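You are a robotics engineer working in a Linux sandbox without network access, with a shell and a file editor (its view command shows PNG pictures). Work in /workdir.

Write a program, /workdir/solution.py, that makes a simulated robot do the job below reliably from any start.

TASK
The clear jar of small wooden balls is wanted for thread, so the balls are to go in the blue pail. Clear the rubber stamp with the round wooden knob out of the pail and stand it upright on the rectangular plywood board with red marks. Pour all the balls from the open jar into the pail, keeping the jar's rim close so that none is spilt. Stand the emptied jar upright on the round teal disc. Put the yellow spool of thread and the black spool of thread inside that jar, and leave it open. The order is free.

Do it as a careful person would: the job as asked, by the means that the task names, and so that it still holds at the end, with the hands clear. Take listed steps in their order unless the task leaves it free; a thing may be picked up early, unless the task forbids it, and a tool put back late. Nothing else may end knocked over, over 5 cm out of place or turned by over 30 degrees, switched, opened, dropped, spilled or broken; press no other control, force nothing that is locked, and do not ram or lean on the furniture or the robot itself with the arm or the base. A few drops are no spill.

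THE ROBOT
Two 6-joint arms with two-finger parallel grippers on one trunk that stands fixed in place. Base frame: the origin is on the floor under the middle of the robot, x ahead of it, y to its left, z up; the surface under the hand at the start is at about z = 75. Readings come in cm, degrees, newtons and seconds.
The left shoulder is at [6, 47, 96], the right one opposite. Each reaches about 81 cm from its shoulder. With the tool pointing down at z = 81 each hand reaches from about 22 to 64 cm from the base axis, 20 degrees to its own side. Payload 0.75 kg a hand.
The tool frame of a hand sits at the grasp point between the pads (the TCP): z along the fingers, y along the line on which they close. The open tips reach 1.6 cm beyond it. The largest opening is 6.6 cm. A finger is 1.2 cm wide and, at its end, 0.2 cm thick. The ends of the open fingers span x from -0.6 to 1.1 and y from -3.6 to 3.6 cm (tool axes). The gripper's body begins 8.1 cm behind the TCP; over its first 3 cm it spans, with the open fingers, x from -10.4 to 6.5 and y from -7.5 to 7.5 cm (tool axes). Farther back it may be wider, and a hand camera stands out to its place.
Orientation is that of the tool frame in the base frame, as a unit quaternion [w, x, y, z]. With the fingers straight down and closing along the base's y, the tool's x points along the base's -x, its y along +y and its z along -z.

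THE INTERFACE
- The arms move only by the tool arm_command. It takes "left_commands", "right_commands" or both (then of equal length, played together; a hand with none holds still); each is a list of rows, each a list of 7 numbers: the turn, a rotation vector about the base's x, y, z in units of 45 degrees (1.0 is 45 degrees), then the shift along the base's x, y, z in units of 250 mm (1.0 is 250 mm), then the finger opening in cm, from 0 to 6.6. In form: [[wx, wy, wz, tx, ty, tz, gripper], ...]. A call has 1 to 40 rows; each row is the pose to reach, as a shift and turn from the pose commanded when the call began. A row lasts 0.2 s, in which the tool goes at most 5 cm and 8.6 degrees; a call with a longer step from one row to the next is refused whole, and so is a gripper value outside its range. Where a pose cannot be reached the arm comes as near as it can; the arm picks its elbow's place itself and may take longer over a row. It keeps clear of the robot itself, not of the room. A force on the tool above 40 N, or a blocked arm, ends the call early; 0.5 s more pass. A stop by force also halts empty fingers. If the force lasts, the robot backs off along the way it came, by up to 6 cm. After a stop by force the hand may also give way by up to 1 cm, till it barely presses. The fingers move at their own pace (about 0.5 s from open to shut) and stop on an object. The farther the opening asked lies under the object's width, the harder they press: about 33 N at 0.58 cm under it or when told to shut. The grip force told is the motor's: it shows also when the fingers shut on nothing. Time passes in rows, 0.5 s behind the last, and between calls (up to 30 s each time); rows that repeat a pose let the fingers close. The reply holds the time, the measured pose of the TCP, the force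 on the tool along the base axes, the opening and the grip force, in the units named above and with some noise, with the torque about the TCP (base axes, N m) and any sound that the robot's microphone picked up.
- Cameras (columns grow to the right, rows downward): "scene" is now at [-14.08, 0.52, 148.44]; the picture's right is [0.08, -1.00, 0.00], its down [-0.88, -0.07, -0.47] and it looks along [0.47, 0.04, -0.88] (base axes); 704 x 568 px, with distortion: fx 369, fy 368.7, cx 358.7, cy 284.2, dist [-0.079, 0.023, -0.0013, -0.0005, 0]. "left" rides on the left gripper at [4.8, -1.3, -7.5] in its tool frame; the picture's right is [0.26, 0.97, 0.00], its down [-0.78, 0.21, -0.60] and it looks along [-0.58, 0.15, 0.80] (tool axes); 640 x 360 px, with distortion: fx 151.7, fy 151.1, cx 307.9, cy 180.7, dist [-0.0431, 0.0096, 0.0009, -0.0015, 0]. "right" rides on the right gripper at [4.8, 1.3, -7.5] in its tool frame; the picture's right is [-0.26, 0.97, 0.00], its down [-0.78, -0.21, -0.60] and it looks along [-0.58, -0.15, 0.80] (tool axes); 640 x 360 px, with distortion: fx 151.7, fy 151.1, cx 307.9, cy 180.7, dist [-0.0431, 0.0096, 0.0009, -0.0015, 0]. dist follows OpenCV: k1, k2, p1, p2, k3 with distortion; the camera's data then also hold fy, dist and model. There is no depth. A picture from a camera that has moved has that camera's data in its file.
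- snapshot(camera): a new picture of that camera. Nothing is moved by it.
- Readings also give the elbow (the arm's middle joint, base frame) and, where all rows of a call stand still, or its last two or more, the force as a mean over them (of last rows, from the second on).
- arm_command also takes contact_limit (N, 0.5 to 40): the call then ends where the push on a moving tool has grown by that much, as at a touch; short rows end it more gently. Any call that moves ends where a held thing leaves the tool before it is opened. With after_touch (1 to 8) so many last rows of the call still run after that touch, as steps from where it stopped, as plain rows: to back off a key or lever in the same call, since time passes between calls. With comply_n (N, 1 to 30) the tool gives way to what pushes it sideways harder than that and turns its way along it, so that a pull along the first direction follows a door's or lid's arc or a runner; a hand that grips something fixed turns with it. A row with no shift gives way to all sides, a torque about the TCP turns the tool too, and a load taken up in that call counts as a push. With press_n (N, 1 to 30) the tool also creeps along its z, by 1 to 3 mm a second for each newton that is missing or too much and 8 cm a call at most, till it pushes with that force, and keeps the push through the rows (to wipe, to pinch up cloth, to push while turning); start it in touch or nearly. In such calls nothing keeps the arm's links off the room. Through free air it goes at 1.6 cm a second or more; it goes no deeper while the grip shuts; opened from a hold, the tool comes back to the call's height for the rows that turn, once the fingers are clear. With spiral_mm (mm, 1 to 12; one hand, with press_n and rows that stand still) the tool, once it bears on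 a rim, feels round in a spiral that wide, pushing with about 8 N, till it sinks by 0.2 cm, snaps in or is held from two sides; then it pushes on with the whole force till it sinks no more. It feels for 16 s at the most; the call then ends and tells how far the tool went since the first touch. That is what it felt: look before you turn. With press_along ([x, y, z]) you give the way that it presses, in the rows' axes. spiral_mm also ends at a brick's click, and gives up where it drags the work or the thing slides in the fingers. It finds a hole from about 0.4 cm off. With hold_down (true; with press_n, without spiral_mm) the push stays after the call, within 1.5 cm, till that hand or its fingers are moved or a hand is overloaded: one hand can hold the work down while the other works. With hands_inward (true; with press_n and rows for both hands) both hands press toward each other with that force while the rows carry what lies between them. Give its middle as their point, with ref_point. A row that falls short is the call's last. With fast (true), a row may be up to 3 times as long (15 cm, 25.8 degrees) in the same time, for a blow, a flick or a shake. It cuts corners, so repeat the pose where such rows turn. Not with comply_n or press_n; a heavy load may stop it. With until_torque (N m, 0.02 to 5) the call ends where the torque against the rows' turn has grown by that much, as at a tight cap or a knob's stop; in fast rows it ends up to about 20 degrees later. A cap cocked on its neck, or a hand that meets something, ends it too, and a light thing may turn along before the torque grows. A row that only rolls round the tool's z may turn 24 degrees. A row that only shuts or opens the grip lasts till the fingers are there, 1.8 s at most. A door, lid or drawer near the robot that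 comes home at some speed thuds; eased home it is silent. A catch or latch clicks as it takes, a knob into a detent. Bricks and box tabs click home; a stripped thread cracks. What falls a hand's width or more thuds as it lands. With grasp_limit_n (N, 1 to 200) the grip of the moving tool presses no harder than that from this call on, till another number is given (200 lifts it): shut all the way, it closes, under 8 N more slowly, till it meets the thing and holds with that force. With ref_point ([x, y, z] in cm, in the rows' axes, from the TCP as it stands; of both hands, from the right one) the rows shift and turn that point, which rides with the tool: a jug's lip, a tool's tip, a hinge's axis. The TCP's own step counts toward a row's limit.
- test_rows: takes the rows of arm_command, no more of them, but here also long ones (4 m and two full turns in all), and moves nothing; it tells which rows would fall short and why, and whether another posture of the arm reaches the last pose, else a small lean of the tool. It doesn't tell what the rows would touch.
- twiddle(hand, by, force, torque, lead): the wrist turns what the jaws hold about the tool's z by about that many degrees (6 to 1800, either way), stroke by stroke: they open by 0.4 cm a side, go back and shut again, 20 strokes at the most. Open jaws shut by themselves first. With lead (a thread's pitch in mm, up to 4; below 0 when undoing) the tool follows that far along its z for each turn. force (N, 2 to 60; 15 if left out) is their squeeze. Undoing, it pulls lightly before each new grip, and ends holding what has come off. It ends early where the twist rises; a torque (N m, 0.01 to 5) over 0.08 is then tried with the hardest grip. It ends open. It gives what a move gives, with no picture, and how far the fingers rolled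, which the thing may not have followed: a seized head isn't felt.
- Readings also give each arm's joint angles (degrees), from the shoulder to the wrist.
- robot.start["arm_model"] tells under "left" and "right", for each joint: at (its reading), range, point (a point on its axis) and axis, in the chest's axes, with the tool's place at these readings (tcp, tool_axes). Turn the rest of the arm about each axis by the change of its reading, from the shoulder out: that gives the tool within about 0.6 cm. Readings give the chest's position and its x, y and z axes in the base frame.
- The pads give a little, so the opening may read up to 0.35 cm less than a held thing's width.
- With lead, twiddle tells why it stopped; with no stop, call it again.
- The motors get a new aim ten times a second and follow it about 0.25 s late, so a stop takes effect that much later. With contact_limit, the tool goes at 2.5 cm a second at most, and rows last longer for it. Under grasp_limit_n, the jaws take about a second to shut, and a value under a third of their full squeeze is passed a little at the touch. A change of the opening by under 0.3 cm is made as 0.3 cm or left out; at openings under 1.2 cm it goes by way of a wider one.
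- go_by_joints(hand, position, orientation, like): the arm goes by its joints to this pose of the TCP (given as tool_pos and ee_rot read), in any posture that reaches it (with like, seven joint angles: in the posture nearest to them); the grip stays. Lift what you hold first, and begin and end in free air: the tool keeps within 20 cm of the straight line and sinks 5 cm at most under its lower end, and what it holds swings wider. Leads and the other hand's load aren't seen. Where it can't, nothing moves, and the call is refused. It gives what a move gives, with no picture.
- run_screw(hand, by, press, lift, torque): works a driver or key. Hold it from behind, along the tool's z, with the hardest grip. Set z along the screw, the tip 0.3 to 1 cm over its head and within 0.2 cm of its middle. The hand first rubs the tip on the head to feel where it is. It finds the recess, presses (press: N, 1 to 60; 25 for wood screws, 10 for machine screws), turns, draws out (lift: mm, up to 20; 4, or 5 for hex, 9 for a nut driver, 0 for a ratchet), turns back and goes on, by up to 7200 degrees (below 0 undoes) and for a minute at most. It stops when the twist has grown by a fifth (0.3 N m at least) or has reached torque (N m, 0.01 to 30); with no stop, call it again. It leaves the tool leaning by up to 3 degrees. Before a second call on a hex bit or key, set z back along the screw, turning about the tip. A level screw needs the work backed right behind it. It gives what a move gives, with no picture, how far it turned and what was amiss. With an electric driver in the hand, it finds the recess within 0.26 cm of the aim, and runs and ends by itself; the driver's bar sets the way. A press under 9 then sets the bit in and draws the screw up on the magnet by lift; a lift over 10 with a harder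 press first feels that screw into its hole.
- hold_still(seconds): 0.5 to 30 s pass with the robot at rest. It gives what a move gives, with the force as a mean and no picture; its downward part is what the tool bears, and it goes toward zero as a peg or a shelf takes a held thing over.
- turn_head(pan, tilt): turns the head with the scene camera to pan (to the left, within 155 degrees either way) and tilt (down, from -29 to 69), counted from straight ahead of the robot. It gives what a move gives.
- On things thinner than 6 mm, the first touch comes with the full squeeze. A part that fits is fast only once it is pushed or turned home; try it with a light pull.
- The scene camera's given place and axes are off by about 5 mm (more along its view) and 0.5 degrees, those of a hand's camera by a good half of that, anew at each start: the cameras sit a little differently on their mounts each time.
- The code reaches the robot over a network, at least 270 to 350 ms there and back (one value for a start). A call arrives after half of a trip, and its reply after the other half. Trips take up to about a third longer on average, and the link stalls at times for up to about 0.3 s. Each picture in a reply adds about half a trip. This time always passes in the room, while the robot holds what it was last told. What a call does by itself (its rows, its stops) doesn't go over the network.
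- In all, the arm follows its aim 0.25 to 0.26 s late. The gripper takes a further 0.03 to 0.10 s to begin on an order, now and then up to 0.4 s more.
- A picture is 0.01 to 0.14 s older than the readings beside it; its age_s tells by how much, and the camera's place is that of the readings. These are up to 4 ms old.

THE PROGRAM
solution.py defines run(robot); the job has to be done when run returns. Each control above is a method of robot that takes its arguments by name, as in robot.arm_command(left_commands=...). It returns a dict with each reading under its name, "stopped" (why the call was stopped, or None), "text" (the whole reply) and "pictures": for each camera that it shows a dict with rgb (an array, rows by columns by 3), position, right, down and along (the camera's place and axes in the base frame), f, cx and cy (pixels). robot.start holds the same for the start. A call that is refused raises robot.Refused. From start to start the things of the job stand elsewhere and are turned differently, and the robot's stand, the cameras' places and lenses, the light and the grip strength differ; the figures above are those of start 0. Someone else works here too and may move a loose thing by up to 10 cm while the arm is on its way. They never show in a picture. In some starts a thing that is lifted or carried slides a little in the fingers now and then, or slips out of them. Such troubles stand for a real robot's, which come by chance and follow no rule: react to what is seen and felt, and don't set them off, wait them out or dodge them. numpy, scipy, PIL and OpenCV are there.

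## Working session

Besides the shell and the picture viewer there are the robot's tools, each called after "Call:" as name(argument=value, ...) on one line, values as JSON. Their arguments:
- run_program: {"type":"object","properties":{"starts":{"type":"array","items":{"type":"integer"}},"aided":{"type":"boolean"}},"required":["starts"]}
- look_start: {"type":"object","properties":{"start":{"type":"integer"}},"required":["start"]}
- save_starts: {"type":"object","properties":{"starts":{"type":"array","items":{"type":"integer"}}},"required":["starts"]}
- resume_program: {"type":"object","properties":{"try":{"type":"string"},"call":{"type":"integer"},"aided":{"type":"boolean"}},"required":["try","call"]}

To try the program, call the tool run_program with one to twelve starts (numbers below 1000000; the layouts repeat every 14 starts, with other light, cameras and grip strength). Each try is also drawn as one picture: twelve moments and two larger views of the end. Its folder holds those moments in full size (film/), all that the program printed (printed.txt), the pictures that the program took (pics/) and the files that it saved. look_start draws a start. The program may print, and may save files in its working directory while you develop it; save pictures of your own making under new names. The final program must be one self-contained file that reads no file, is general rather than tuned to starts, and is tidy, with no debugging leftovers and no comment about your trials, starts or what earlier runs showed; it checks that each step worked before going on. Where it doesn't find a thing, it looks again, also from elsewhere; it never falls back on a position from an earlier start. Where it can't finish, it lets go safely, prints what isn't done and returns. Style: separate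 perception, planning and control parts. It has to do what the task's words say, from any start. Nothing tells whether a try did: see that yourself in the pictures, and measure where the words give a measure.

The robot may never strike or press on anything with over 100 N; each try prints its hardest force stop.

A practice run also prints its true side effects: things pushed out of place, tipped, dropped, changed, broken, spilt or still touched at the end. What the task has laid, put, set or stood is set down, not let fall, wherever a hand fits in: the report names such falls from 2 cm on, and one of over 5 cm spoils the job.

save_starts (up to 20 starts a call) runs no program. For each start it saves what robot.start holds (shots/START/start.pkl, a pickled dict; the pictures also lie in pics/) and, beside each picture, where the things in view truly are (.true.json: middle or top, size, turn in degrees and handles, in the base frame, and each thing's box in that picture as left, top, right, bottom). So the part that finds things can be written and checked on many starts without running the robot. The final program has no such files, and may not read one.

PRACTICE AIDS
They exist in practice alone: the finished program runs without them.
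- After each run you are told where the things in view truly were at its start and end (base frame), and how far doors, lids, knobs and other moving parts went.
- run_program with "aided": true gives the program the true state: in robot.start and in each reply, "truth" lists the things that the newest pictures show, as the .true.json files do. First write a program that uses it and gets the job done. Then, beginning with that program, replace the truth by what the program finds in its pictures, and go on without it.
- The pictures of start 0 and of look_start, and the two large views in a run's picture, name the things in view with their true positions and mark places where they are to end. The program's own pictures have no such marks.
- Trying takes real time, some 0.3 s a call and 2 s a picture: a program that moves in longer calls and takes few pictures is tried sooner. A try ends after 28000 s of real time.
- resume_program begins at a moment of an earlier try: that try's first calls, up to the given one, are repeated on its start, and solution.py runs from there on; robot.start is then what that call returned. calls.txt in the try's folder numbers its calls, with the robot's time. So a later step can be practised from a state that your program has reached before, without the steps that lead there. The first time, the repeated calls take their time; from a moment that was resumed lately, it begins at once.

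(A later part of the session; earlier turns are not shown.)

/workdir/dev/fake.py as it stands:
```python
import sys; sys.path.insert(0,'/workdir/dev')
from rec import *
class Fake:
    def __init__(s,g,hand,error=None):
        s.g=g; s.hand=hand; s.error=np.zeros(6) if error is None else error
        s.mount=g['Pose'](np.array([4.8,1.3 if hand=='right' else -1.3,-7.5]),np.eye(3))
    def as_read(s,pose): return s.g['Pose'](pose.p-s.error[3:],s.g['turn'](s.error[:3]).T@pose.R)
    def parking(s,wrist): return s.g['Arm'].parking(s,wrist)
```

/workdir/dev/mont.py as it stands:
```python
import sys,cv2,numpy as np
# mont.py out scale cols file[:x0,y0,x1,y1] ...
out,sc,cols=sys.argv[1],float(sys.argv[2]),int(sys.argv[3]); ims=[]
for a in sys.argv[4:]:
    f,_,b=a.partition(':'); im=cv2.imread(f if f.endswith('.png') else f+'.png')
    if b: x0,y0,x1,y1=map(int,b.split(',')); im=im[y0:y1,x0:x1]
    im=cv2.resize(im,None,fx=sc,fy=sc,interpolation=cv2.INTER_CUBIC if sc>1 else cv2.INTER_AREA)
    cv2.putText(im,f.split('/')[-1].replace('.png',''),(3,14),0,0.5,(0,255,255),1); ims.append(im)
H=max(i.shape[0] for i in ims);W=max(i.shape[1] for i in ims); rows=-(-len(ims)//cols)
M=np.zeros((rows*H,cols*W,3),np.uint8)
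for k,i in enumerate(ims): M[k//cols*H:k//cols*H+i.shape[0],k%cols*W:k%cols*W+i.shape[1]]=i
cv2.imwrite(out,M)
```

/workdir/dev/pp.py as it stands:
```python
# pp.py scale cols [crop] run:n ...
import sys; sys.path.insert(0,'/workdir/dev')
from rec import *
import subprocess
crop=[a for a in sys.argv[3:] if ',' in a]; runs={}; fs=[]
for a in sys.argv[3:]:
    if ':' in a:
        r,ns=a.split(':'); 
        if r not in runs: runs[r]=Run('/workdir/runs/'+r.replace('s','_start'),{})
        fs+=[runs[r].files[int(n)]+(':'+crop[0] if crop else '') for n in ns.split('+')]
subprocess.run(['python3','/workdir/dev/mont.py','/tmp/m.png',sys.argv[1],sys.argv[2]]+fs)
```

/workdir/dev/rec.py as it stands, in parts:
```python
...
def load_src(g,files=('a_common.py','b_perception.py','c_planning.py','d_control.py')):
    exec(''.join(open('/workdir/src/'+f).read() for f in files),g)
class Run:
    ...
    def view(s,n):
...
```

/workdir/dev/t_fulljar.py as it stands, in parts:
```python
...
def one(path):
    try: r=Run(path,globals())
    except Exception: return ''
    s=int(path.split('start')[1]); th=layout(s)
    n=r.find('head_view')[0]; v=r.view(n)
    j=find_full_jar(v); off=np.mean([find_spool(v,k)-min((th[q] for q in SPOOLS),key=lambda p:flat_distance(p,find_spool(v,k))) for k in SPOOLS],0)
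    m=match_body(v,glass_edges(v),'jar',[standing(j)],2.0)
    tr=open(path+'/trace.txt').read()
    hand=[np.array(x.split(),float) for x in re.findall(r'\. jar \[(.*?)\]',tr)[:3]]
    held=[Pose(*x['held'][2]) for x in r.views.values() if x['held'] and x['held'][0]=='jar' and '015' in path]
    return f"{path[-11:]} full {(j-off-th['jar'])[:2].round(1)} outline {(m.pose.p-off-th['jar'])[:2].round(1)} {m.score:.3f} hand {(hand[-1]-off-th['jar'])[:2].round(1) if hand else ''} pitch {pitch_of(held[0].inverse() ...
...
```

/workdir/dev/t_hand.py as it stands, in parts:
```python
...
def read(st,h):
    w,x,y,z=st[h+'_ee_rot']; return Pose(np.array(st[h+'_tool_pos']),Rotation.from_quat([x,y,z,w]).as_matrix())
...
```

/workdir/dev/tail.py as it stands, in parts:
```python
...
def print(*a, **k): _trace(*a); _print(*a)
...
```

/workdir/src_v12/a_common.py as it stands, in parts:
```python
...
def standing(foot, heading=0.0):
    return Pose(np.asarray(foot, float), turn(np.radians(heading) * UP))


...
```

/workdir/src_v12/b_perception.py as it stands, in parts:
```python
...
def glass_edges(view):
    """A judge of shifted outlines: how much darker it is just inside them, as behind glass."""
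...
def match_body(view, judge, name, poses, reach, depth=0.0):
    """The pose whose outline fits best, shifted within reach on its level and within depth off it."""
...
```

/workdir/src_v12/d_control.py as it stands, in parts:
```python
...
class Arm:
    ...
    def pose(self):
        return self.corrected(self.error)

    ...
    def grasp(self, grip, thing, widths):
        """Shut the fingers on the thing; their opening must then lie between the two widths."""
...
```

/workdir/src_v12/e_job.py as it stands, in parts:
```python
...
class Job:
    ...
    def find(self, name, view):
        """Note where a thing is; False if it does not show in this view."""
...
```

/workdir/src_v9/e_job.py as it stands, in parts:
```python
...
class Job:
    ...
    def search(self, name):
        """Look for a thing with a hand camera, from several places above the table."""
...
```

Call:
run_program(starts=[45,47,48,49,50,51,52,53,54,55,56,57])

```text
start 45: the program ran to its end; ended at 253 s after 142 calls; force stops 0; side effects: none; picture: runs/020_start45/film.png
truly, at the start (base frame, cm): price stamp middle [42.0, 2.0, 79.3], turned -90.0 degrees; plywood offcut middle [37.7, 22.4, 75.3], turned 75.0 degrees; craft ball jar middle [46.7, -28.1, 79.0], turned 77.0 degrees; slop pail middle [42.0, 2.0, 83.5], turned -90.0 degrees; teal wooden round middle [46.0, -16.7, 75.2], turned -176.0 degrees; thread spool middle [29.4, -18.0, 77.1], turned 17.0 degrees; thread spool middle [33.5, -32.8, 77.1], turned 171.0 degrees
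truly, at the end (base frame, cm): price stamp middle [37.0, 22.1, 79.5], turned -78.0 degrees; plywood offcut middle [37.5, 22.6, 75.3], turned 75.0 degrees; craft ball jar middle [45.9, -16.6, 79.5], turned 90.0 degrees; slop pail middle [41.9, 1.9, 83.5], turned -90.0 degrees; teal wooden round middle [46.0, -16.7, 75.3], turned -176.0 degrees; thread spool middle [45.8, -16.6, 78.0], turned 23.0 degrees; thread spool middle [45.8, -16.4, 82.3], turned -179.0 degrees; craft ball jar lid middle [40.0, -38.0, 75.6], turned -90.0 degrees; battery box lid middle [57.3, 45.5, 76.9], turned to -0.0 degrees (shut 0.0, open 150.0); fairy light switch middle [57.2, 41.6, 77.0], slid to 0.0 (shut 0.0, open 0.6); fairy light battery box middle [57.5, 44.7, 75.9], turned -90.0 degrees
truly, parts that move: battery box lid turns from 0 (shut) to 150 (open) degrees: -0 at the start, -0 to -0 on the way, -0 at the end; fairy light switch slides from 0 (shut) to 6 (open) mm: 0 at the start, 0 to 0 on the way, 0 at the end; decoupage glue bottle flip lid turns from 0 (shut) to 165 (open) degrees: -0 at the start, -0 to -0 on the way, -0 at the end; brown paint bottle flip lid turns from 0 (shut) to 165 (open) degrees: -0 at the start, -0 to -0 on the way, -0 at the end
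The job is done.
calls 142 real 492 s cpu 31 s

start 47: the program ran to its end; ended at 249 s after 144 calls; force stops 0; side effects: none; picture: runs/020_start47/film.png
truly, at the start (base frame, cm): price stamp middle [40.6, 7.9, 79.3], turned 88.0 degrees; plywood offcut middle [46.5, 35.1, 75.3], turned -88.0 degrees; craft ball jar middle [54.6, -21.9, 79.0], turned -44.0 degrees; slop pail middle [40.6, 7.9, 83.5], turned 88.0 degrees; teal wooden round middle [50.9, -10.2, 75.2], turned -27.0 degrees; thread spool middle [39.8, -6.6, 77.1], turned -150.0 degrees; thread spool middle [35.3, -17.9, 77.1], turned 76.0 degrees
truly, at the end (base frame, cm): price stamp middle [46.3, 35.2, 79.5], turned 121.0 degrees; plywood offcut middle [46.6, 35.1, 75.3], turned -88.0 degrees; craft ball jar middle [51.2, -11.0, 79.5], turned 26.0 degrees; slop pail middle [40.6, 8.0, 83.5], turned 89.0 degrees; teal wooden round middle [50.9, -10.2, 75.3], turned -27.0 degrees; thread spool middle [51.9, -10.5, 78.0], turned 154.0 degrees; thread spool middle [51.9, -11.9, 82.3], turned 67.0 degrees; craft ball jar lid middle [45.0, -28.0, 75.6], turned -90.0 degrees
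truly, parts that move: battery box lid turns from 0 (shut) to 150 (open) degrees: -0 at the start, -0 to -0 on the way, -0 at the end; decoupage glue bottle flip lid turns from 0 (shut) to 165 (open) degrees: -0 at the start, -0 to -0 on the way, -0 at the end
The job is done.
calls 144 real 480 s cpu 29 s

start 48: the program ran to its end; ended at 269 s after 161 calls; force stops 0; side effects: none; picture: runs/020_start48/film.png
truly, at the start (base frame, cm): price stamp middle [36.0, 17.5, 79.3], turned -94.0 degrees; plywood offcut middle [35.7, 35.8, 75.3], turned -174.0 degrees; craft ball jar middle [49.1, -22.6, 79.0], turned -131.0 degrees; slop pail middle [36.0, 17.5, 83.5], turned -94.0 degrees; teal wooden round middle [44.4, -10.2, 75.2], turned -164.0 degrees; thread spool middle [30.4, -10.5, 77.1], turned -176.0 degrees; thread spool middle [38.3, -23.2, 77.1], turned -80.0 degrees
truly, at the end (base frame, cm): price stamp middle [35.7, 35.9, 79.5], turned -79.0 degrees; plywood offcut middle [35.6, 35.8, 75.3], turned -174.0 degrees; craft ball jar middle [45.3, -11.2, 79.5], turned -109.0 degrees; slop pail middle [36.1, 17.6, 83.5], turned -94.0 degrees; teal wooden round middle [44.4, -10.2, 75.3], turned -164.0 degrees; thread spool middle [44.6, -11.9, 78.0], turned -179.0 degrees; thread spool middle [45.3, -11.2, 82.3], turned -75.0 degrees; craft ball jar lid middle [40.0, -33.0, 75.6], turned -90.0 degrees; battery box lid middle [57.3, 50.5, 76.9], turned to -0.0 degrees (shut 0.0, open 150.0); fairy light battery box middle [57.5, 49.7, 75.9], turned -90.0 degrees
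truly, parts that move: battery box lid turns from 0 (shut) to 150 (open) degrees: -0 at the start, -0 to -0 on the way, -0 at the end; fairy light switch slides from 0 (shut) to 6 (open) mm: 0 at the start, 0 to 0 on the way, 0 at the end; decoupage glue bottle flip lid turns from 0 (shut) to 165 (open) degrees: -0 at the start, -0 to -0 on the way, -0 at the end; brown paint bottle flip lid turns from 0 (shut) to 165 (open) degrees: -0 at the start, -0 to -0 on the way, -0 at the end
The job is done.
calls 161 real 525 s cpu 30 s

start 49: the program ran to its end; ended at 271 s after 148 calls; force stops 0; side effects: none; picture: runs/020_start49/film.png
truly, at the start (base frame, cm): price stamp middle [36.5, 12.2, 79.3], turned -106.0 degrees; plywood offcut middle [41.0, 35.1, 75.3], turned 57.0 degrees; craft ball jar middle [50.2, -34.0, 79.0], turned -2.0 degrees; slop pail middle [36.5, 12.2, 83.5], turned -106.0 degrees; teal wooden round middle [40.3, -12.4, 75.2], turned -113.0 degrees; thread spool middle [29.2, -4.3, 77.1], turned -128.0 degrees; thread spool middle [33.7, -23.3, 77.1], turned -141.0 degrees; craft ball jar lid middle [40.0, -33.0, 75.6], turned -90.0 degrees
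truly, at the end (base frame, cm): price stamp middle [40.6, 34.7, 79.5], turned -76.0 degrees; plywood offcut middle [40.9, 35.1, 75.3], turned 57.0 degrees; craft ball jar middle [40.4, -12.1, 79.5], turned 6.0 degrees; slop pail middle [36.5, 12.5, 83.5], turned -106.0 degrees; teal wooden round middle [40.3, -12.4, 75.3], turned -113.0 degrees; thread spool middle [41.3, -12.2, 78.0], turned -84.0 degrees; thread spool middle [40.7, -12.0, 82.3], turned -125.0 degrees; craft ball jar lid middle [40.0, -33.0, 75.6], turned -90.0 degrees; battery box lid middle [57.3, 50.5, 76.9], turned to -0.0 degrees (shut 0.0, open 150.0); fairy light battery box middle [57.5, 49.7, 75.9], turned -90.0 degrees
truly, parts that move: battery box lid turns from 0 (shut) to 150 (open) degrees: -0 at the start, -0 to -0 on the way, -0 at the end; decoupage glue bottle flip lid turns from 0 (shut) to 165 (open) degrees: -0 at the start, -0 to -0 on the way, -0 at the end; brown paint bottle flip lid turns from 0 (shut) to 165 (open) degrees: -0 at the start, -0 to -0 on the way, -0 at the end
Setback: the black spool is no longer where it was.
The job is done.
calls 148 real 521 s cpu 34 s

start 50: the program ran to its end; ended at 254 s after 144 calls; force stops 0; side effects: none; picture: runs/020_start50/film.png
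truly, at the start (base frame, cm): price stamp middle [42.0, 7.0, 79.3], turned -90.0 degrees; plywood offcut middle [43.9, 35.1, 75.3], turned 101.0 degrees; craft ball jar middle [49.3, -29.3, 79.0], turned 57.0 degrees; slop pail middle [42.0, 7.0, 83.5], turned -90.0 degrees; teal wooden round middle [46.3, -10.5, 75.2], turned 165.0 degrees; thread spool middle [38.6, -24.5, 77.1], turned 2.0 degrees; thread spool middle [37.5, -7.1, 77.1], turned -54.0 degrees
truly, at the end (base frame, cm): price stamp middle [43.3, 35.1, 79.5], turned -59.0 degrees; plywood offcut middle [43.8, 35.3, 75.3], turned 101.0 degrees; craft ball jar middle [45.8, -9.7, 79.5], turned 99.0 degrees; slop pail middle [41.8, 7.3, 83.5], turned -90.0 degrees; teal wooden round middle [46.3, -10.5, 75.3], turned 165.0 degrees; thread spool middle [46.2, -9.6, 78.0], turned 14.0 degrees; thread spool middle [46.4, -8.9, 82.3], turned -19.0 degrees; craft ball jar lid middle [40.0, -33.0, 75.6], turned -90.0 degrees; battery box lid middle [57.3, 50.5, 76.9], turned to -0.0 degrees (shut 0.0, open 150.0); fairy light battery box middle [57.5, 49.7, 75.9], turned -90.0 degrees
truly, parts that move: battery box lid turns from 0 (shut) to 150 (open) degrees: -0 at the start, -0 to -0 on the way, -0 at the end; decoupage glue bottle flip lid turns from 0 (shut) to 165 (open) degrees: -0 at the start, -0 to -0 on the way, -0 at the end; brown paint bottle flip lid turns from 0 (shut) to 165 (open) degrees: -0 at the start, -0 to -0 on the way, -0 at the end
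The job is done.
calls 144 real 496 s cpu 29 s

start 51: the program ran to its end; ended at 336 s after 184 calls; force stops 0; side effects: none; picture: runs/020_start51/film.png
truly, at the start (base frame, cm): price stamp middle [47.0, 7.0, 79.3], turned -90.0 degrees; plywood offcut middle [45.6, 31.6, 75.3], turned 59.0 degrees; craft ball jar middle [52.6, -23.4, 79.0], turned -174.0 degrees; slop pail middle [47.0, 7.0, 83.5], turned -90.0 degrees; teal wooden round middle [49.8, -12.1, 75.2], turned -95.0 degrees; thread spool middle [37.1, -21.9, 77.1], turned 11.0 degrees; thread spool middle [39.5, -12.2, 77.1], turned -77.0 degrees
truly, at the end (base frame, cm): price stamp middle [45.5, 31.5, 79.5], turned -67.0 degrees; plywood offcut middle [45.8, 31.5, 75.3], turned 59.0 degrees; craft ball jar middle [49.6, -12.0, 79.5], turned -157.0 degrees; slop pail middle [47.0, 7.1, 83.5], turned -90.0 degrees; teal wooden round middle [49.8, -12.1, 75.3], turned -95.0 degrees; thread spool middle [49.6, -12.0, 78.0], turned 28.0 degrees; thread spool middle [49.7, -12.0, 82.3], turned -65.0 degrees; craft ball jar lid middle [45.0, -33.0, 75.6], turned -90.0 degrees
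truly, parts that move: battery box lid turns from 0 (shut) to 150 (open) degrees: -0 at the start, -0 to -0 on the way, -0 at the end; decoupage glue bottle flip lid turns from 0 (shut) to 165 (open) degrees: -0 at the start, -0 to -0 on the way, -0 at the end
Setback: the yellow spool slipped out of the fingers.
The job is done.
calls 184 real 629 s cpu 40 s

start 52: the program ran to its end; ended at 326 s after 189 calls; force stops 0; side effects: none; picture: runs/020_start52/film.png
truly, at the start (base frame, cm): price stamp middle [42.0, 12.0, 79.3], turned -90.0 degrees; plywood offcut middle [40.0, 39.3, 75.3], turned 14.0 degrees; craft ball jar middle [49.3, -32.7, 79.0], turned -20.0 degrees; slop pail middle [42.0, 12.0, 83.5], turned -90.0 degrees; teal wooden round middle [45.4, -5.3, 75.2], turned -84.0 degrees; thread spool middle [36.0, -4.7, 77.1], turned 161.0 degrees; thread spool middle [32.6, -16.2, 77.1], turned 131.0 degrees; craft ball jar lid middle [40.0, -28.0, 75.6], turned -90.0 degrees
truly, at the end (base frame, cm): price stamp middle [39.5, 38.8, 79.5], turned -58.0 degrees; plywood offcut middle [40.0, 39.3, 75.3], turned 14.0 degrees; craft ball jar middle [44.8, -5.9, 79.5], turned 64.0 degrees; slop pail middle [41.9, 12.2, 83.5], turned -90.0 degrees; teal wooden round middle [45.4, -5.3, 75.3], turned -84.0 degrees; thread spool middle [45.3, -5.8, 78.0], turned -167.0 degrees; thread spool middle [45.0, -5.6, 82.3], turned 127.0 degrees; craft ball jar lid middle [40.0, -28.0, 75.6], turned -90.0 degrees
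truly, parts that move: battery box lid turns from 0 (shut) to 150 (open) degrees: -0 at the start, -0 to -0 on the way, -0 at the end; decoupage glue bottle flip lid turns from 0 (shut) to 165 (open) degrees: -0 at the start, -0 to -0 on the way, -0 at the end; brown paint bottle flip lid turns from 0 (shut) to 165 (open) degrees: -0 at the start, -0 to -0 on the way, -0 at the end
Setback: the jar has slid in the fingers.
The job is done.
calls 189 real 603 s cpu 32 s

start 53: the program ran to its end; ended at 330 s after 173 calls; force stops 0; side effects: none; picture: runs/020_start53/film.png
truly, at the start (base frame, cm): price stamp middle [47.0, 12.0, 79.3], turned -90.0 degrees; plywood offcut middle [51.1, 41.6, 75.3], turned 86.0 degrees; craft ball jar middle [50.9, -19.8, 79.0], turned 106.0 degrees; slop pail middle [47.0, 12.0, 83.5], turned -90.0 degrees; teal wooden round middle [47.8, -4.8, 75.2], turned 173.0 degrees; thread spool middle [35.2, -10.0, 77.1], turned 11.0 degrees; thread spool middle [44.0, -17.7, 77.1], turned -132.0 degrees
truly, at the end (base frame, cm): price stamp middle [51.3, 41.8, 79.5], turned -107.0 degrees; plywood offcut middle [51.1, 41.6, 75.3], turned 86.0 degrees; craft ball jar middle [48.5, -5.4, 79.5], turned 121.0 degrees; slop pail middle [46.9, 12.1, 83.5], turned -90.0 degrees; teal wooden round middle [47.8, -4.8, 75.3], turned 173.0 degrees; thread spool middle [48.9, -5.3, 78.0], turned 0.0 degrees; thread spool middle [48.6, -5.2, 82.3], turned -126.0 degrees; craft ball jar lid middle [45.0, -28.0, 75.6], turned -90.0 degrees
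truly, parts that move: battery box lid turns from 0 (shut) to 150 (open) degrees: -0 at the start, -0 to -0 on the way, -0 at the end; fairy light switch slides from 0 (shut) to 6 (open) mm: 0 at the start, 0 to 0 on the way, 0 at the end; decoupage glue bottle flip lid turns from 0 (shut) to 165 (open) degrees: -0 at the start, -0 to -0 on the way, -0 at the end; brown paint bottle flip lid turns from 0 (shut) to 165 (open) degrees: -0 at the start, -0 to -0 on the way, -0 at the end
Setback: the jar is no longer where it was.
Setback: the jar is no longer where it was.
Setback: the jar is no longer where it was.
Setback: the jar is no longer where it was.
The job is done.
calls 173 real 599 s cpu 41 s

start 54: the program ran to its end; ended at 249 s after 135 calls; force stops 0; side effects: none; picture: runs/020_start54/film.png
truly, at the start (base frame, cm): price stamp middle [39.7, 5.1, 79.3], turned 38.0 degrees; plywood offcut middle [34.9, 28.7, 75.3], turned -35.0 degrees; craft ball jar middle [49.2, -35.2, 79.0], turned -94.0 degrees; slop pail middle [39.7, 5.1, 83.5], turned 38.0 degrees; teal wooden round middle [47.6, -19.0, 75.2], turned -91.0 degrees; thread spool middle [38.8, -12.9, 77.1], turned 142.0 degrees; thread spool middle [34.6, -25.1, 77.1], turned -60.0 degrees
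truly, at the end (base frame, cm): price stamp middle [34.5, 28.4, 79.5], turned 56.0 degrees; plywood offcut middle [34.9, 28.7, 75.3], turned -35.0 degrees; craft ball jar middle [47.2, -19.5, 79.5], turned -44.0 degrees; slop pail middle [39.7, 5.1, 83.5], turned 38.0 degrees; teal wooden round middle [47.6, -19.0, 75.3], turned -91.0 degrees; thread spool middle [46.7, -18.9, 78.0], turned 150.0 degrees; thread spool middle [47.1, -19.2, 82.3], turned -64.0 degrees; craft ball jar lid middle [40.0, -38.0, 75.6], turned -90.0 degrees; battery box lid middle [57.3, 45.5, 76.9], turned to -0.0 degrees (shut 0.0, open 150.0)
truly, parts that move: battery box lid turns from 0 (shut) to 150 (open) degrees: -0 at the start, -0 to -0 on the way, -0 at the end; decoupage glue bottle flip lid turns from 0 (shut) to 165 (open) degrees: -0 at the start, -0 to -0 on the way, -0 at the end; brown paint bottle flip lid turns from 0 (shut) to 165 (open) degrees: -0 at the start, -0 to -0 on the way, -0 at the end
The job is done.
calls 135 real 500 s cpu 29 s

start 55: the program ran to its end; ended at 276 s after 156 calls; force stops 0; side effects: none; picture: runs/020_start55/film.png
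truly, at the start (base frame, cm): price stamp middle [32.6, 2.5, 79.3], turned 99.0 degrees; plywood offcut middle [40.6, 24.0, 75.3], turned 55.0 degrees; craft ball jar middle [45.4, -39.3, 79.0], turned -83.0 degrees; slop pail middle [32.6, 2.5, 83.5], turned 99.0 degrees; teal wooden round middle [42.2, -22.9, 75.2], turned 24.0 degrees; thread spool middle [29.4, -17.2, 77.1], turned 34.0 degrees; thread spool middle [28.8, -31.9, 77.1], turned 11.0 degrees; craft ball jar lid middle [35.0, -38.0, 75.6], turned -90.0 degrees
truly, at the end (base frame, cm): price stamp middle [40.3, 24.1, 79.5], turned 123.0 degrees; plywood offcut middle [40.3, 24.2, 75.3], turned 55.0 degrees; craft ball jar middle [42.2, -23.4, 79.5], turned -79.0 degrees; slop pail middle [32.5, 2.8, 83.5], turned 99.0 degrees; teal wooden round middle [42.2, -22.9, 75.3], turned 24.0 degrees; thread spool middle [42.1, -23.5, 78.0], turned 41.0 degrees; thread spool middle [42.1, -23.5, 82.3], turned 21.0 degrees; craft ball jar lid middle [35.0, -38.0, 75.6], turned -90.0 degrees; battery box lid middle [52.3, 45.5, 76.9], turned to -0.0 degrees (shut 0.0, open 150.0); fairy light switch middle [52.2, 41.6, 77.0], slid to 0.0 (shut 0.0, open 0.6); fairy light battery box middle [52.5, 44.7, 75.9], turned -90.0 degrees; white marker cap middle [53.2, -41.3, 75.8], turned 2.0 degrees
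truly, parts that move: fairy light switch slides from 0 (shut) to 6 (open) mm: 0 at the start, 0 to 0 on the way, 0 at the end; battery box lid turns from 0 (shut) to 150 (open) degrees: -0 at the start, -0 to -0 on the way, -0 at the end; decoupage glue bottle flip lid turns from 0 (shut) to 165 (open) degrees: -0 at the start, -0 to -0 on the way, -0 at the end; brown paint bottle flip lid turns from 0 (shut) to 165 (open) degrees: -0 at the start, -0 to -0 on the way, -0 at the end
Setback: the black spool is no longer where it was.
The job is done.
calls 156 real 543 s cpu 35 s

start 56: the program ran to its end; ended at 253 s after 143 calls; force stops 0; side effects: none; picture: runs/020_start56/film.png
truly, at the start (base frame, cm): price stamp middle [33.3, 2.9, 79.3], turned 14.0 degrees; plywood offcut middle [38.2, 24.9, 75.3], turned -58.0 degrees; craft ball jar middle [44.6, -37.4, 79.0], turned 88.0 degrees; slop pail middle [33.3, 2.9, 83.5], turned 14.0 degrees; teal wooden round middle [40.1, -15.0, 75.2], turned 83.0 degrees; thread spool middle [29.7, -14.0, 77.1], turned 68.0 degrees; thread spool middle [37.5, -30.6, 77.1], turned -92.0 degrees; craft ball jar lid middle [35.0, -38.0, 75.6], turned -90.0 degrees
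truly, at the end (base frame, cm): price stamp middle [38.0, 24.9, 79.5], turned 39.0 degrees; plywood offcut middle [38.2, 24.9, 75.3], turned -58.0 degrees; craft ball jar middle [40.2, -14.9, 79.5], turned 116.0 degrees; slop pail middle [33.2, 2.9, 83.5], turned 14.0 degrees; teal wooden round middle [40.1, -15.0, 75.3], turned 83.0 degrees; thread spool middle [40.3, -15.1, 78.0], turned 97.0 degrees; thread spool middle [40.3, -14.8, 82.3], turned -76.0 degrees; craft ball jar lid middle [35.0, -38.0, 75.6], turned -90.0 degrees; battery box lid middle [52.3, 45.5, 76.9], turned to -0.0 degrees (shut 0.0, open 150.0); fairy light switch middle [52.2, 41.6, 77.0], slid to 0.0 (shut 0.0, open 0.6); fairy light battery box middle [52.5, 44.7, 75.9], turned -90.0 degrees
truly, parts that move: battery box lid turns from 0 (shut) to 150 (open) degrees: -0 at the start, -0 to -0 on the way, -0 at the end; fairy light switch slides from 0 (shut) to 6 (open) mm: 0 at the start, 0 to 0 on the way, 0 at the end; decoupage glue bottle flip lid turns from 0 (shut) to 165 (open) degrees: -0 at the start, -0 to -0 on the way, -0 at the end; brown paint bottle flip lid turns from 0 (shut) to 165 (open) degrees: -0 at the start, -0 to -0 on the way, -0 at the end
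The job is done.
calls 143 real 511 s cpu 32 s

start 57: the program ran to its end; ended at 272 s after 149 calls; force stops 0; side effects: none; picture: runs/020_start57/film.png
truly, at the start (base frame, cm): price stamp middle [41.7, 8.9, 79.3], turned 4.0 degrees; plywood offcut middle [43.2, 33.9, 75.3], turned 38.0 degrees; craft ball jar middle [54.5, -20.1, 79.0], turned -83.0 degrees; slop pail middle [41.7, 8.9, 83.5], turned 4.0 degrees; teal wooden round middle [45.5, -8.3, 75.2], turned -1.0 degrees; thread spool middle [37.4, -8.0, 77.1], turned -150.0 degrees; thread spool middle [41.5, -21.0, 77.1], turned 27.0 degrees
truly, at the end (base frame, cm): price stamp middle [43.1, 34.0, 79.5], turned 31.0 degrees; plywood offcut middle [43.2, 33.9, 75.3], turned 38.0 degrees; craft ball jar middle [45.4, -8.8, 79.5], turned -43.0 degrees; slop pail middle [41.6, 9.0, 83.5], turned 4.0 degrees; teal wooden round middle [45.5, -8.3, 75.3], turned -1.0 degrees; thread spool middle [45.7, -8.9, 78.0], turned -128.0 degrees; thread spool middle [45.8, -8.4, 82.3], turned 41.0 degrees; craft ball jar lid middle [45.0, -28.0, 75.6], turned -90.0 degrees
truly, parts that move: battery box lid turns from 0 (shut) to 150 (open) degrees: -0 at the start, -0 to -0 on the way, -0 at the end; decoupage glue bottle flip lid turns from 0 (shut) to 165 (open) degrees: -0 at the start, -0 to -0 on the way, -0 at the end
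The job is done.
calls 149 real 533 s cpu 31 s
```

```bash
cd /workdir && grep -n -B12 -m1 "^Setback" runs/020_start53/trace.txt | cut -c1-190; grep -n "\. jar\|\. disc\|^Setback\|things" runs/020_start53/trace.txt | cut -c1-190; for s in 49 55; do echo == $s; grep -B9 -A12 "^Setback" runs/020_start$s/trace.txt | grep -v "located\|park" | cut -c1-190; done
```

```text
51-   . board [52.6 43.3 75.6] [52.25 43.3  75.6 ] [0.49 0.21 0.  ]
52-#40 t81 look_around/park/travel l 13 rows d[-21.91   2.2   15.35] g6.6 -> [ 29.29  45.6  110.8 ] F[12. -1.  8.] w6.6
53-#41 work/look_around/head_view snapshot scene
54-   . things {'pail': [47.9, 13.1], 'board': [52.3, 43.3], 'disc': [48.2, -3.6], 'jar': [51.2, -18.7], 'yellow': [35.3, -8.8], 'black': [44.0, -16.5], 'stamp': [52.7, 43.5]} unseen {'stamp
55-#42 t87 empty_jar/take_jar/bend_wrist r go_by_joints -> [ 44.05 -47.06 101.84] F[ 3. -2.  6.] w6.6
56-#43 t92 empty_jar/take_jar/travel r 21 rows d[  5.99  20.33 -14.13] g6.6 -> [ 50.   -26.8   87.72] F[ 5. -0.  4.] w6.6
57-#44 empty_jar/take_jar/look snapshot right
58-   . located [0. 0. 0.] [0. 0. 0.] matches 10 FAILED
59-   . jar [ 50.73 -19.88  75.  ] 0.09588466473479769
60-#45 t94 empty_jar/take_jar/settle r 3 rows d[-0.06  1.41 -4.41] g6.6 -> [ 49.78 -25.38  83.22] F[ 2. -1.  5.] w6.6
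61-#46 empty_jar/take_jar/look snapshot right
62-   . jar None 0.09269945709793656
63:Setback: the jar is no longer where it was.
5:   . things {'pail': [47.9, 13.0], 'board': [52.3, 43.2], 'disc': [48.2, -3.6], 'jar': [51.2, -18.8], 'yellow': [35.3, -8.8], 'black': [44.0, -16.5]} unseen set() []
46:   . things {'pail': [47.9, 13.0], 'board': [52.3, 43.3], 'disc': [48.2, -3.6], 'jar': [51.2, -18.7], 'yellow': [35.3, -8.8], 'black': [44.0, -16.5], 'stamp': [52.2, 43.2]} unseen {'stamp
54:   . things {'pail': [47.9, 13.1], 'board': [52.3, 43.3], 'disc': [48.2, -3.6], 'jar': [51.2, -18.7], 'yellow': [35.3, -8.8], 'black': [44.0, -16.5], 'stamp': [52.7, 43.5]} unseen {'stamp
59:   . jar [ 50.73 -19.88  75.  ] 0.09588466473479769
62:   . jar None 0.09269945709793656
63:Setback: the jar is no longer where it was.
67:   . things {'pail': [47.8, 13.2], 'board': [52.3, 43.3], 'disc': [48.2, -3.6], 'jar': [51.2, -18.7], 'yellow': [35.3, -8.8], 'black': [44.0, -16.5], 'stamp': [52.7, 43.5]} unseen {'stamp
71:   . jar [ 50.77 -19.97  75.  ] 0.1163511510755195
75:   . jar None 0.08599447321008753
76:Setback: the jar is no longer where it was.
80:   . things {'pail': [47.9, 13.1], 'board': [52.3, 43.3], 'disc': [48.2, -3.6], 'jar': [51.2, -18.7], 'yellow': [35.3, -8.8], 'black': [44.0, -16.5], 'stamp': [52.7, 43.5]} unseen {'stamp
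84:   . jar [ 50.77 -19.97  75.  ] 0.11628840399570152
88:   . jar None 0.09119483570993682
89:Setback: the jar is no longer where it was.
93:   . things {'pail': [47.9, 13.0], 'board': [52.3, 43.3], 'disc': [48.2, -3.6], 'jar': [51.2, -18.7], 'yellow': [35.3, -8.8], 'black': [44.1, -16.5], 'stamp': [52.7, 43.5]} unseen {'stamp
97:   . jar [ 50.77 -19.97  75.  ] 0.11344221330458118
101:   . jar None 0.09036483882386008
102:Setback: the jar is no longer where it was.
106:   . things {'pail': [47.9, 13.1], 'board': [52.3, 43.3], 'disc': [48.2, -3.6], 'jar': [51.2, -18.8], 'yellow': [35.3, -8.8], 'black': [44.0, -16.5], 'stamp': [52.7, 43.5]} unseen {'stam
110:   . jar [ 50.3  -19.59  75.  ] 0.10605709136478485
113:   . jar [ 50.74 -18.94  75.  ] 0.11152117929340881
117:   . jar [ 51.37 -18.1   75.  ] 0.10622216406322661
138:   . disc [46.44 -3.85 75.5 ] [48.22 -3.58 75.5 ]
162:   . things {'pail': [47.9, 13.1], 'board': [52.3, 43.3], 'disc': [48.2, -3.6], 'yellow': [35.3, -8.8], 'black': [44.0, -16.5], 'stamp': [52.7, 43.5], 'jar': [48.8, -4.5]} unseen {'stamp
183:   . disc [48.26 -3.7  75.62]
184:   . jar [48.77 -4.62 75.5 ] 0.1629711086467161 [48.84 -4.48 75.5 ]
188:   . disc [48.38 -3.68 75.47]
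189:   . jar [48.91 -4.55 75.5 ] 0.17310562133789062 [48.77 -4.62 75.5 ]
205:   . things {'pail': [47.9, 13.0], 'board': [52.3, 43.3], 'disc': [48.2, -3.6], 'black': [44.0, -16.5], 'stamp': [52.7, 43.5], 'jar': [49.0, -4.2]} unseen {'stamp'} ['balls', 'jar', 'sta
223:   . disc [48.12 -3.73 75.71]
224:   . jar [48.77 -4.41 75.5 ] 0.1514719822367684 [49.02 -4.23 75.5 ]
228:   . disc [48.32 -3.72 75.5 ]
229:   . jar [48.95 -4.41 75.5 ] 0.1570130983988444 [48.77 -4.41 75.5 ]
244:   . things {'pail': [47.9, 13.1], 'board': [52.3, 43.3], 'disc': [48.2, -3.6], 'stamp': [52.7, 43.5], 'jar': [49.2, -4.2]} unseen {'stamp'} ['balls', 'black', 'jar', 'stamp', 'yellow']
== 49
   . sight black 0.86 [0.86, 0.4] (array([ 34.11, -23.37,  75.6 ]), 0, (0, 0))
#115 t217 stow/take/travel r 5 rows d[-1.71 -0.04  1.69] g4.8 -> [ 33.56 -23.31  90.36] F[-10. -10.  -0.] w4.75
#116 t218 stow/take/settle r 1 rows d[ 0.27  0.21 -1.68] g4.8 -> [ 34.03 -22.91  88.91] F[-2. -2.  5.] w4.75
#117 stow/take/look snapshot right
   . sight black 0.85  (array([ 34.23, -23.42,  75.08]), 0, (0, 0))
#118 t221 stow/take/settle r 4 rows d[-0.34 -0.16 -6.37] g4.8 -> [ 33.8  -22.96  82.69] F[2. 1. 7.] w4.75
#119 stow/take/look snapshot right
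   . sight black 0.0  None
Setback: the black spool is no longer where it was.
#120 t223 work/recover/withdraw r 4 rows d[0.  0.  6.6] g4.8 -> [ 33.09 -23.5   87.5 ] F[  0.  -1. -10.] w4.75
#122 work/look_around/head_view snapshot scene
   . thread [np.float64(1.76276429712153), np.float64(0.0)]
   . things {'pail': [37.4, 12.8], 'board': [41.7, 35.6], 'disc': [40.9, -12.3], 'black': [39.8, -27.4], 'stamp': [41.5, 35.1], 'jar': [41.0, -12.0]} unseen {'stamp'} ['balls', 'jar', 'stamp
#123 t234 stow/seek_spool/look_down r 16 rows d[ 10.7   18.59 -24.64] g6.6 -> [ 40.66 -27.65  89.34] F[2. 1. 7.] w6.55
#124 seek_spool/look_down/look snapshot right
   . sight black 0.84 [0.84, 0.4] (array([ 40.11, -27.44,  75.2 ]), 0, (0, 0))
#125 t238 stow/take/travel r 6 rows d[-0.82  0.28  1.27] g4.8 -> [ 39.49 -27.57  90.06] F[-12.  -7.  -1.] w4.75
#126 t239 stow/take/settle r 1 rows d[ 0.38  0.24 -1.61] g4.8 -> [ 39.98 -27.24  88.74] F[-2. -2.  4.] w4.75
#127 stow/take/look snapshot right
== 55
   . sight black 0.83 [0.83, 0.38] (array([ 29.18, -32.99,  75.4 ]), 0, (0, 0))
#123 t224 stow/take/travel r 6 rows d[-0.82  0.25  0.88] g4.8 -> [ 28.67 -31.67  90.04] F[-8. -7. -2.] w4.8
#124 t225 stow/take/settle r 1 rows d[ 0.2   0.18 -1.72] g4.8 -> [ 28.97 -31.36  88.74] F[1. 0. 7.] w4.8
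#125 stow/take/look snapshot right
   . sight black 0.93  (array([ 29.2 , -32.91,  75.21]), 0, (0, 0))
#126 t228 stow/take/settle r 4 rows d[ 0.1  -0.18 -6.29] g4.8 -> [ 29.06 -31.47  82.43] F[1. 3. 5.] w4.8
#127 stow/take/look snapshot right
   . sight black 0.01  None
Setback: the black spool is no longer where it was.
#128 t230 work/recover/withdraw r 4 rows d[0.   0.   6.69] g4.8 -> [ 28.67 -31.77  87.93] F[  0.  -0. -10.] w4.8
#130 work/look_around/head_view snapshot scene
   . thread [np.float64(2.6984063169311083), np.float64(0.0)]
   . things {'pail': [33.0, 1.9], 'board': [41.0, 23.3], 'disc': [42.8, -23.7], 'black': [37.1, -32.5], 'stamp': [41.1, 23.4], 'jar': [42.7, -24.3]} unseen {'stamp'} ['balls', 'jar', 'stamp'
#131 t239 stow/seek_spool/look_down r 13 rows d[  7.89  13.74 -23.77] g6.6 -> [ 38.   -31.69  89.52] F[ 2. -0.  6.] w6.6
#132 seek_spool/look_down/look snapshot right
   . sight black 0.87 [0.87, 0.36] (array([ 37.36, -32.71,  75.4 ]), 0, (0, 0))
#133 t243 stow/take/travel r 6 rows d[-0.95  0.28  1.22] g4.8 -> [ 36.75 -31.55  90.25] F[-10.  -6.  -1.] w4.8
#134 t244 stow/take/settle r 1 rows d[ 0.24  0.11 -1.65] g4.8 -> [ 37.24 -31.25  88.95] F[2. 1. 6.] w4.8
#135 stow/take/look snapshot right
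```

```bash
cd /workdir && sed -n 106,142p runs/020_start53/trace.txt | cut -c1-170; python3 dev/pp.py 1 2 020s53:44+46 020s45:$(grep -m1 "take_jar/look" runs/020_start45/trace.txt | sed 's/#\([0-9]*\).*/\1/') 020s53:$(grep "take_jar/look" runs/020_start53/trace.txt | tail -1 | sed 's/#\([0-9]*\).*/\1/'); grep -h -A2 "take_jar/look" runs/01[3-6]*/trace.txt runs/020*/trace.txt | grep "\. jar" | awk '{printf "%.3f\n",$NF}' | sort -n | head -30 | tr '\n' ' '; echo; grep -h -A1 "take_jar/look" runs/01[3-6]*/trace.txt runs/020*/trace.txt | grep located | sed 's/.*matches//' | sort -n | tr '\n' ' '
```

```text
   . things {'pail': [47.9, 13.1], 'board': [52.3, 43.3], 'disc': [48.2, -3.6], 'jar': [51.2, -18.8], 'yellow': [35.3, -8.8], 'black': [44.0, -16.5], 'stamp': [52.7, 43.5
#74 t162 empty_jar/take_jar/travel r 21 rows d[  5.78  20.26 -15.15] g6.6 -> [ 49.85 -26.83  88.65] F[ 4. -1.  6.] w6.6
#75 empty_jar/take_jar/look snapshot right
   . located [-3.19  2.81 -0.93] [-0.24  0.59  0.35] matches 12 
   . jar [ 50.3  -19.59  75.  ] 0.10605709136478485
#76 t165 empty_jar/take_jar/settle r 4 rows d[-0.09  1.16 -5.7 ] g6.6 -> [ 49.71 -25.73  82.78] F[ 2. -1.  5.] w6.6
#77 empty_jar/take_jar/look snapshot right
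   . jar [ 50.74 -18.94  75.  ] 0.11152117929340881
#78 t167 empty_jar/take_jar/settle r 3 rows d[ 0.85  3.42 -1.48] g6.6 -> [ 50.13 -22.43  80.94] F[-13.  -3.   7.] w6.6
#79 t168 empty_jar/take_jar/settle r 1 rows d[0.47 0.22 0.32] g6.6 -> [ 50.7  -22.24  81.21] F[-14.  -3.   6.] w6.6
#80 empty_jar/take_jar/look snapshot right
   . jar [ 51.37 -18.1   75.  ] 0.10622216406322661
#81 t170 empty_jar/take_jar/settle r 2 rows d[ 0.61  1.77 -0.55] g6.6 -> [ 51.13 -20.39  80.66] F[-13.  -4.   8.] w6.6
#82 t171 empty_jar/take_jar/settle r 1 rows d[0.25 0.05 0.  ] g6.6 -> [ 51.47 -20.29  80.7 ] F[-12.  -3.   8.] w6.6
#83 t172 empty_jar/take_jar/settle r 2 rows d[ 0.22  2.18 -1.34] g6.6 -> [ 51.71 -18.21  79.34] F[-13.  -5.   8.] w6.6
#84 t174 take_jar/grasp/set_opening r 2 rows d[0. 0. 0.] g0.0 -> [ 51.79 -18.16  79.24] F[-7. -2.  5.] w5.04
#85 t175 empty_jar/take_jar/withdraw r 3 rows d[0. 0. 5.] g0.0 -> [ 51.87 -18.19  82.45] F[ 14.   4. -11.] w5.04
#86 t180 empty_jar/pour/travel r 17 rows d[-2.32 32.14 18.3 ] g0.0 -> [ 49.91  14.21 101.6 ] F[-12. -22.   3.] w5.03
#87 t184 work/empty_jar/pour r 20 rows d[-3.51  0.82 -3.37] g0.0 -> [46.16 15.03 98.4 ] F[ -9. -20.  -0.] w5.03
#88 empty_jar/pour/look snapshot right
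   . rim [44.68 10.35 92.7 ] 0.34288016 [47.86 13.14 75.  ]
#89 t187 empty_jar/pour/tip_out r 7 rows d[-1.76 -3.57 -0.51] g0.0 -> [44.46 11.46 95.45] F[10. 24. -4.] w5.03
#90 t192 empty_jar/pour/tip_out r 21 rows d[-2.24 -3.32  3.71] g0.0 -> [ 42.66   8.22 100.27] F[ 8. 15. -4.] w5.03
#91 t194 empty_jar/pour/tip_out r 6 rows d[ 0.79  0.65 -0.28] g0.0 -> [42.99  8.81 98.87] F[-2. -1. -8.] w5.03
#92 pour/tip_out/look snapshot right
   . balls 0.0
#93 t197 empty_jar/pour/tip_out r 8 rows d[1.35 2.6  0.96] g0.0 -> [ 44.34  11.37 102.49] F[-10. -22.  -2.] w5.03
#94 t202 work/empty_jar/pour r 22 rows d[4.42 2.97 0.82] g0.0 -> [ 48.99  14.68 101.04] F[10. 21. -6.] w5.03
#95 t204 work/empty_jar/pour r 3 rows d[ 0.56 -0.73  2.41] g0.0 -> [ 49.53  14.17 102.6 ] F[12. 19. -7.] w5.03
#96 t209 empty_jar/stand_jar/travel r 18 rows d[  0.88 -25.32 -15.66] g0.0 -> [ 50.44 -11.85  91.16] F[5. 1. 4.] w5.04
#97 empty_jar/stand_jar/look snapshot right
   . located [-3.19  2.81 -0.93] [-0.24  0.59 -0.35] matches None FAILED
   . disc [46.44 -3.85 75.5 ] [48.22 -3.58 75.5 ]
#98 stand_jar/check_unmoved/head_view snapshot scene
#99 t212 work/empty_jar/stand_jar r 3 rows d[-3.05  7.97 -5.14] g0.0 -> [46.9  -4.17 85.31] F[-19. -11.   5.] w5.04
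#100 t213 set_down/sink/settle r 1 rows d[ 0.52  0.39 -0.67] g0.0 -> [47.42 -3.69 84.54] F[-16. -11.   5.] w5.04
#101 t214 stand_jar/set_down/sink r 1 rows d[ 0.   -0.09 -1.7 ] g0.0 -> [47.51 -3.57 83.09] F[-9. -6.  4.] w5.04
0.086 0.090 0.091 0.093 0.096 0.106 0.106 0.107 0.107 0.112 0.112 0.113 0.113 0.116 0.116 0.118 0.122 0.127 0.127 0.127 0.130 0.130 0.132 0.132 0.132 0.132 0.133 0.133 0.134 0.134 
 6 FAILED  7 FAILED  9 FAILED  9 FAILED  10 FAILED  11 FAILED  12   15   15   16   17   17   18   18   18   19   19   19   19   20   21   22   22   22   23   23   23   24   25   25   27   28   29   30   31   32   33   34   35   38   39   40   52  
```

View /tmp/m.png

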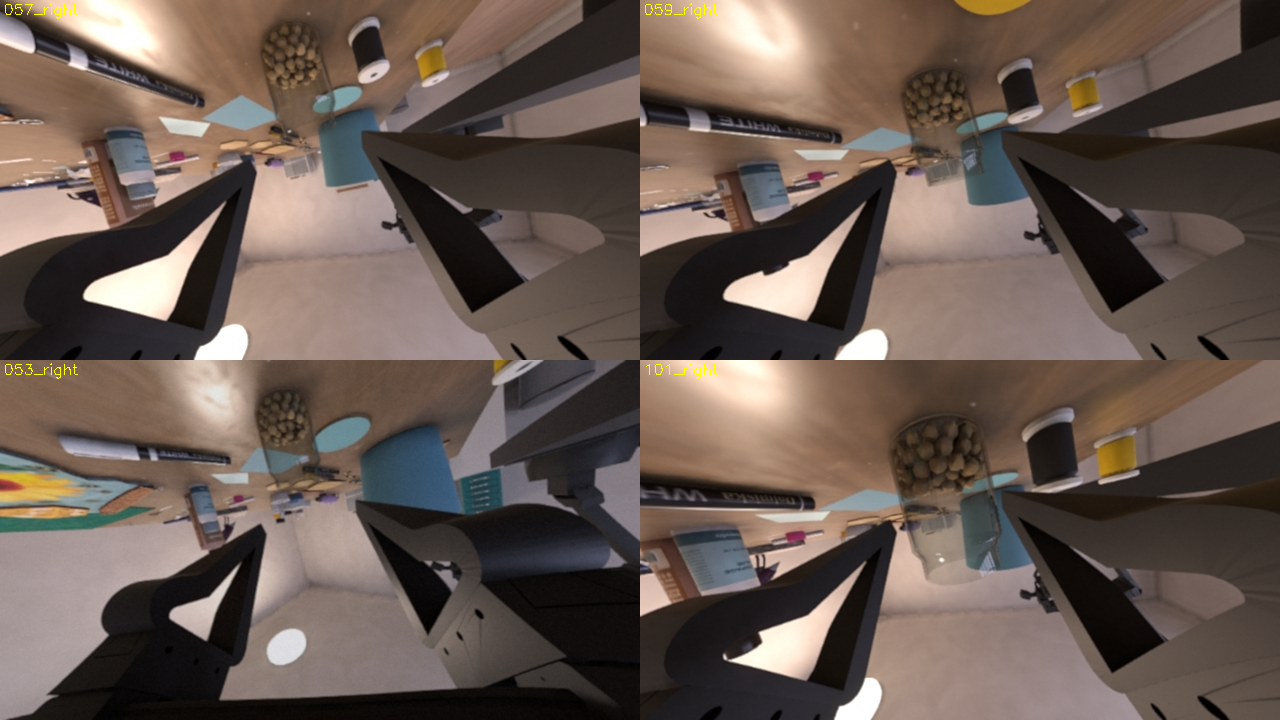

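```bash
cd /workdir && cat > /tmp/t4.py <<'E'
import sys; sys.path.insert(0,'/workdir/dev')
from fake import *
load_src(globals())
from multiprocessing import Pool
def one(path):
    r=Run(path,globals()); tr=open(path+'/trace.txt').read(); ns=r.find('take_jar/look'); 
    ns=ns[:2]+ns[-3:] if path.endswith('53') else ns[:3]
    out=path[-11:]
    for n in ns:
        v=r.view(n); i=tr.index(f'\n#{n} ')
        m=re.search(r"\. jar \[(.*?)\]",tr[i:]); near=np.array(m.group(1).split(),float)
        a=match_body(v,glass_edges(v),'jar',[standing(near)],1.5)
        b=match_body(v,glass_edges(v),'jar',[standing(near)],1.5,1.6)
        side=v.tool.R[:,1]*[1,1,0]
        nul=[max(match_body(v,glass_edges(v),'jar',[standing(near+k*side)],2.0,d).score for k in (-7,7)) for d in (0,1.6)]
        out+=f" | {a.score:.3f} {b.score:.3f} nul {nul[0]:.3f} {nul[1]:.3f} {a.pose.p[0]:.1f} {a.pose.p[1]:.1f} > {b.pose.p[0]:.1f} {b.pose.p[1]:.1f} {b.pose.p[2]:.1f}"
    w=re.search(r"take_jar/grasp.* w([\d.]+)",tr); return out+f" w{w.group(1)}"
with Pool(2) as p:
    for o in p.map(one,sorted(glob.glob('/workdir/runs/020_start*'))+sorted(glob.glob('/workdir/runs/016_start*'))): print(o)
E
python3 /tmp/t4.py
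```

```text
multiprocessing.pool.RemoteTraceback: 
"""
Traceback (most recent call last):
  File "/tmp/t4.py", line 17, in one
    w=re.search(r"take_jar/grasp.* w([\d.]+)",tr); return out+f" w{w.group(1)}"
                                                                   ^^^^^^^
AttributeError: 'NoneType' object has no attribute 'group'
"""

The above exception was the direct cause of the following exception:

Traceback (most recent call last):
  File "/tmp/t4.py", line 19, in <module>
    for o in p.map(one,sorted(glob.glob('/workdir/runs/020_start*'))+sorted(glob.glob('/workdir/runs/016_start*'))): print(o)
             ~~~~~^^^^^^^^^^^^^^^^^^^^^^^^^^^^^^^^^^^^^^^^^^^^^^^^^^^^^^^^^^^^^^^^^^^^^^^^^^^^^^^^^^^^^^^^^^^^^^^^^
AttributeError: 'NoneType' object has no attribute 'group'
```

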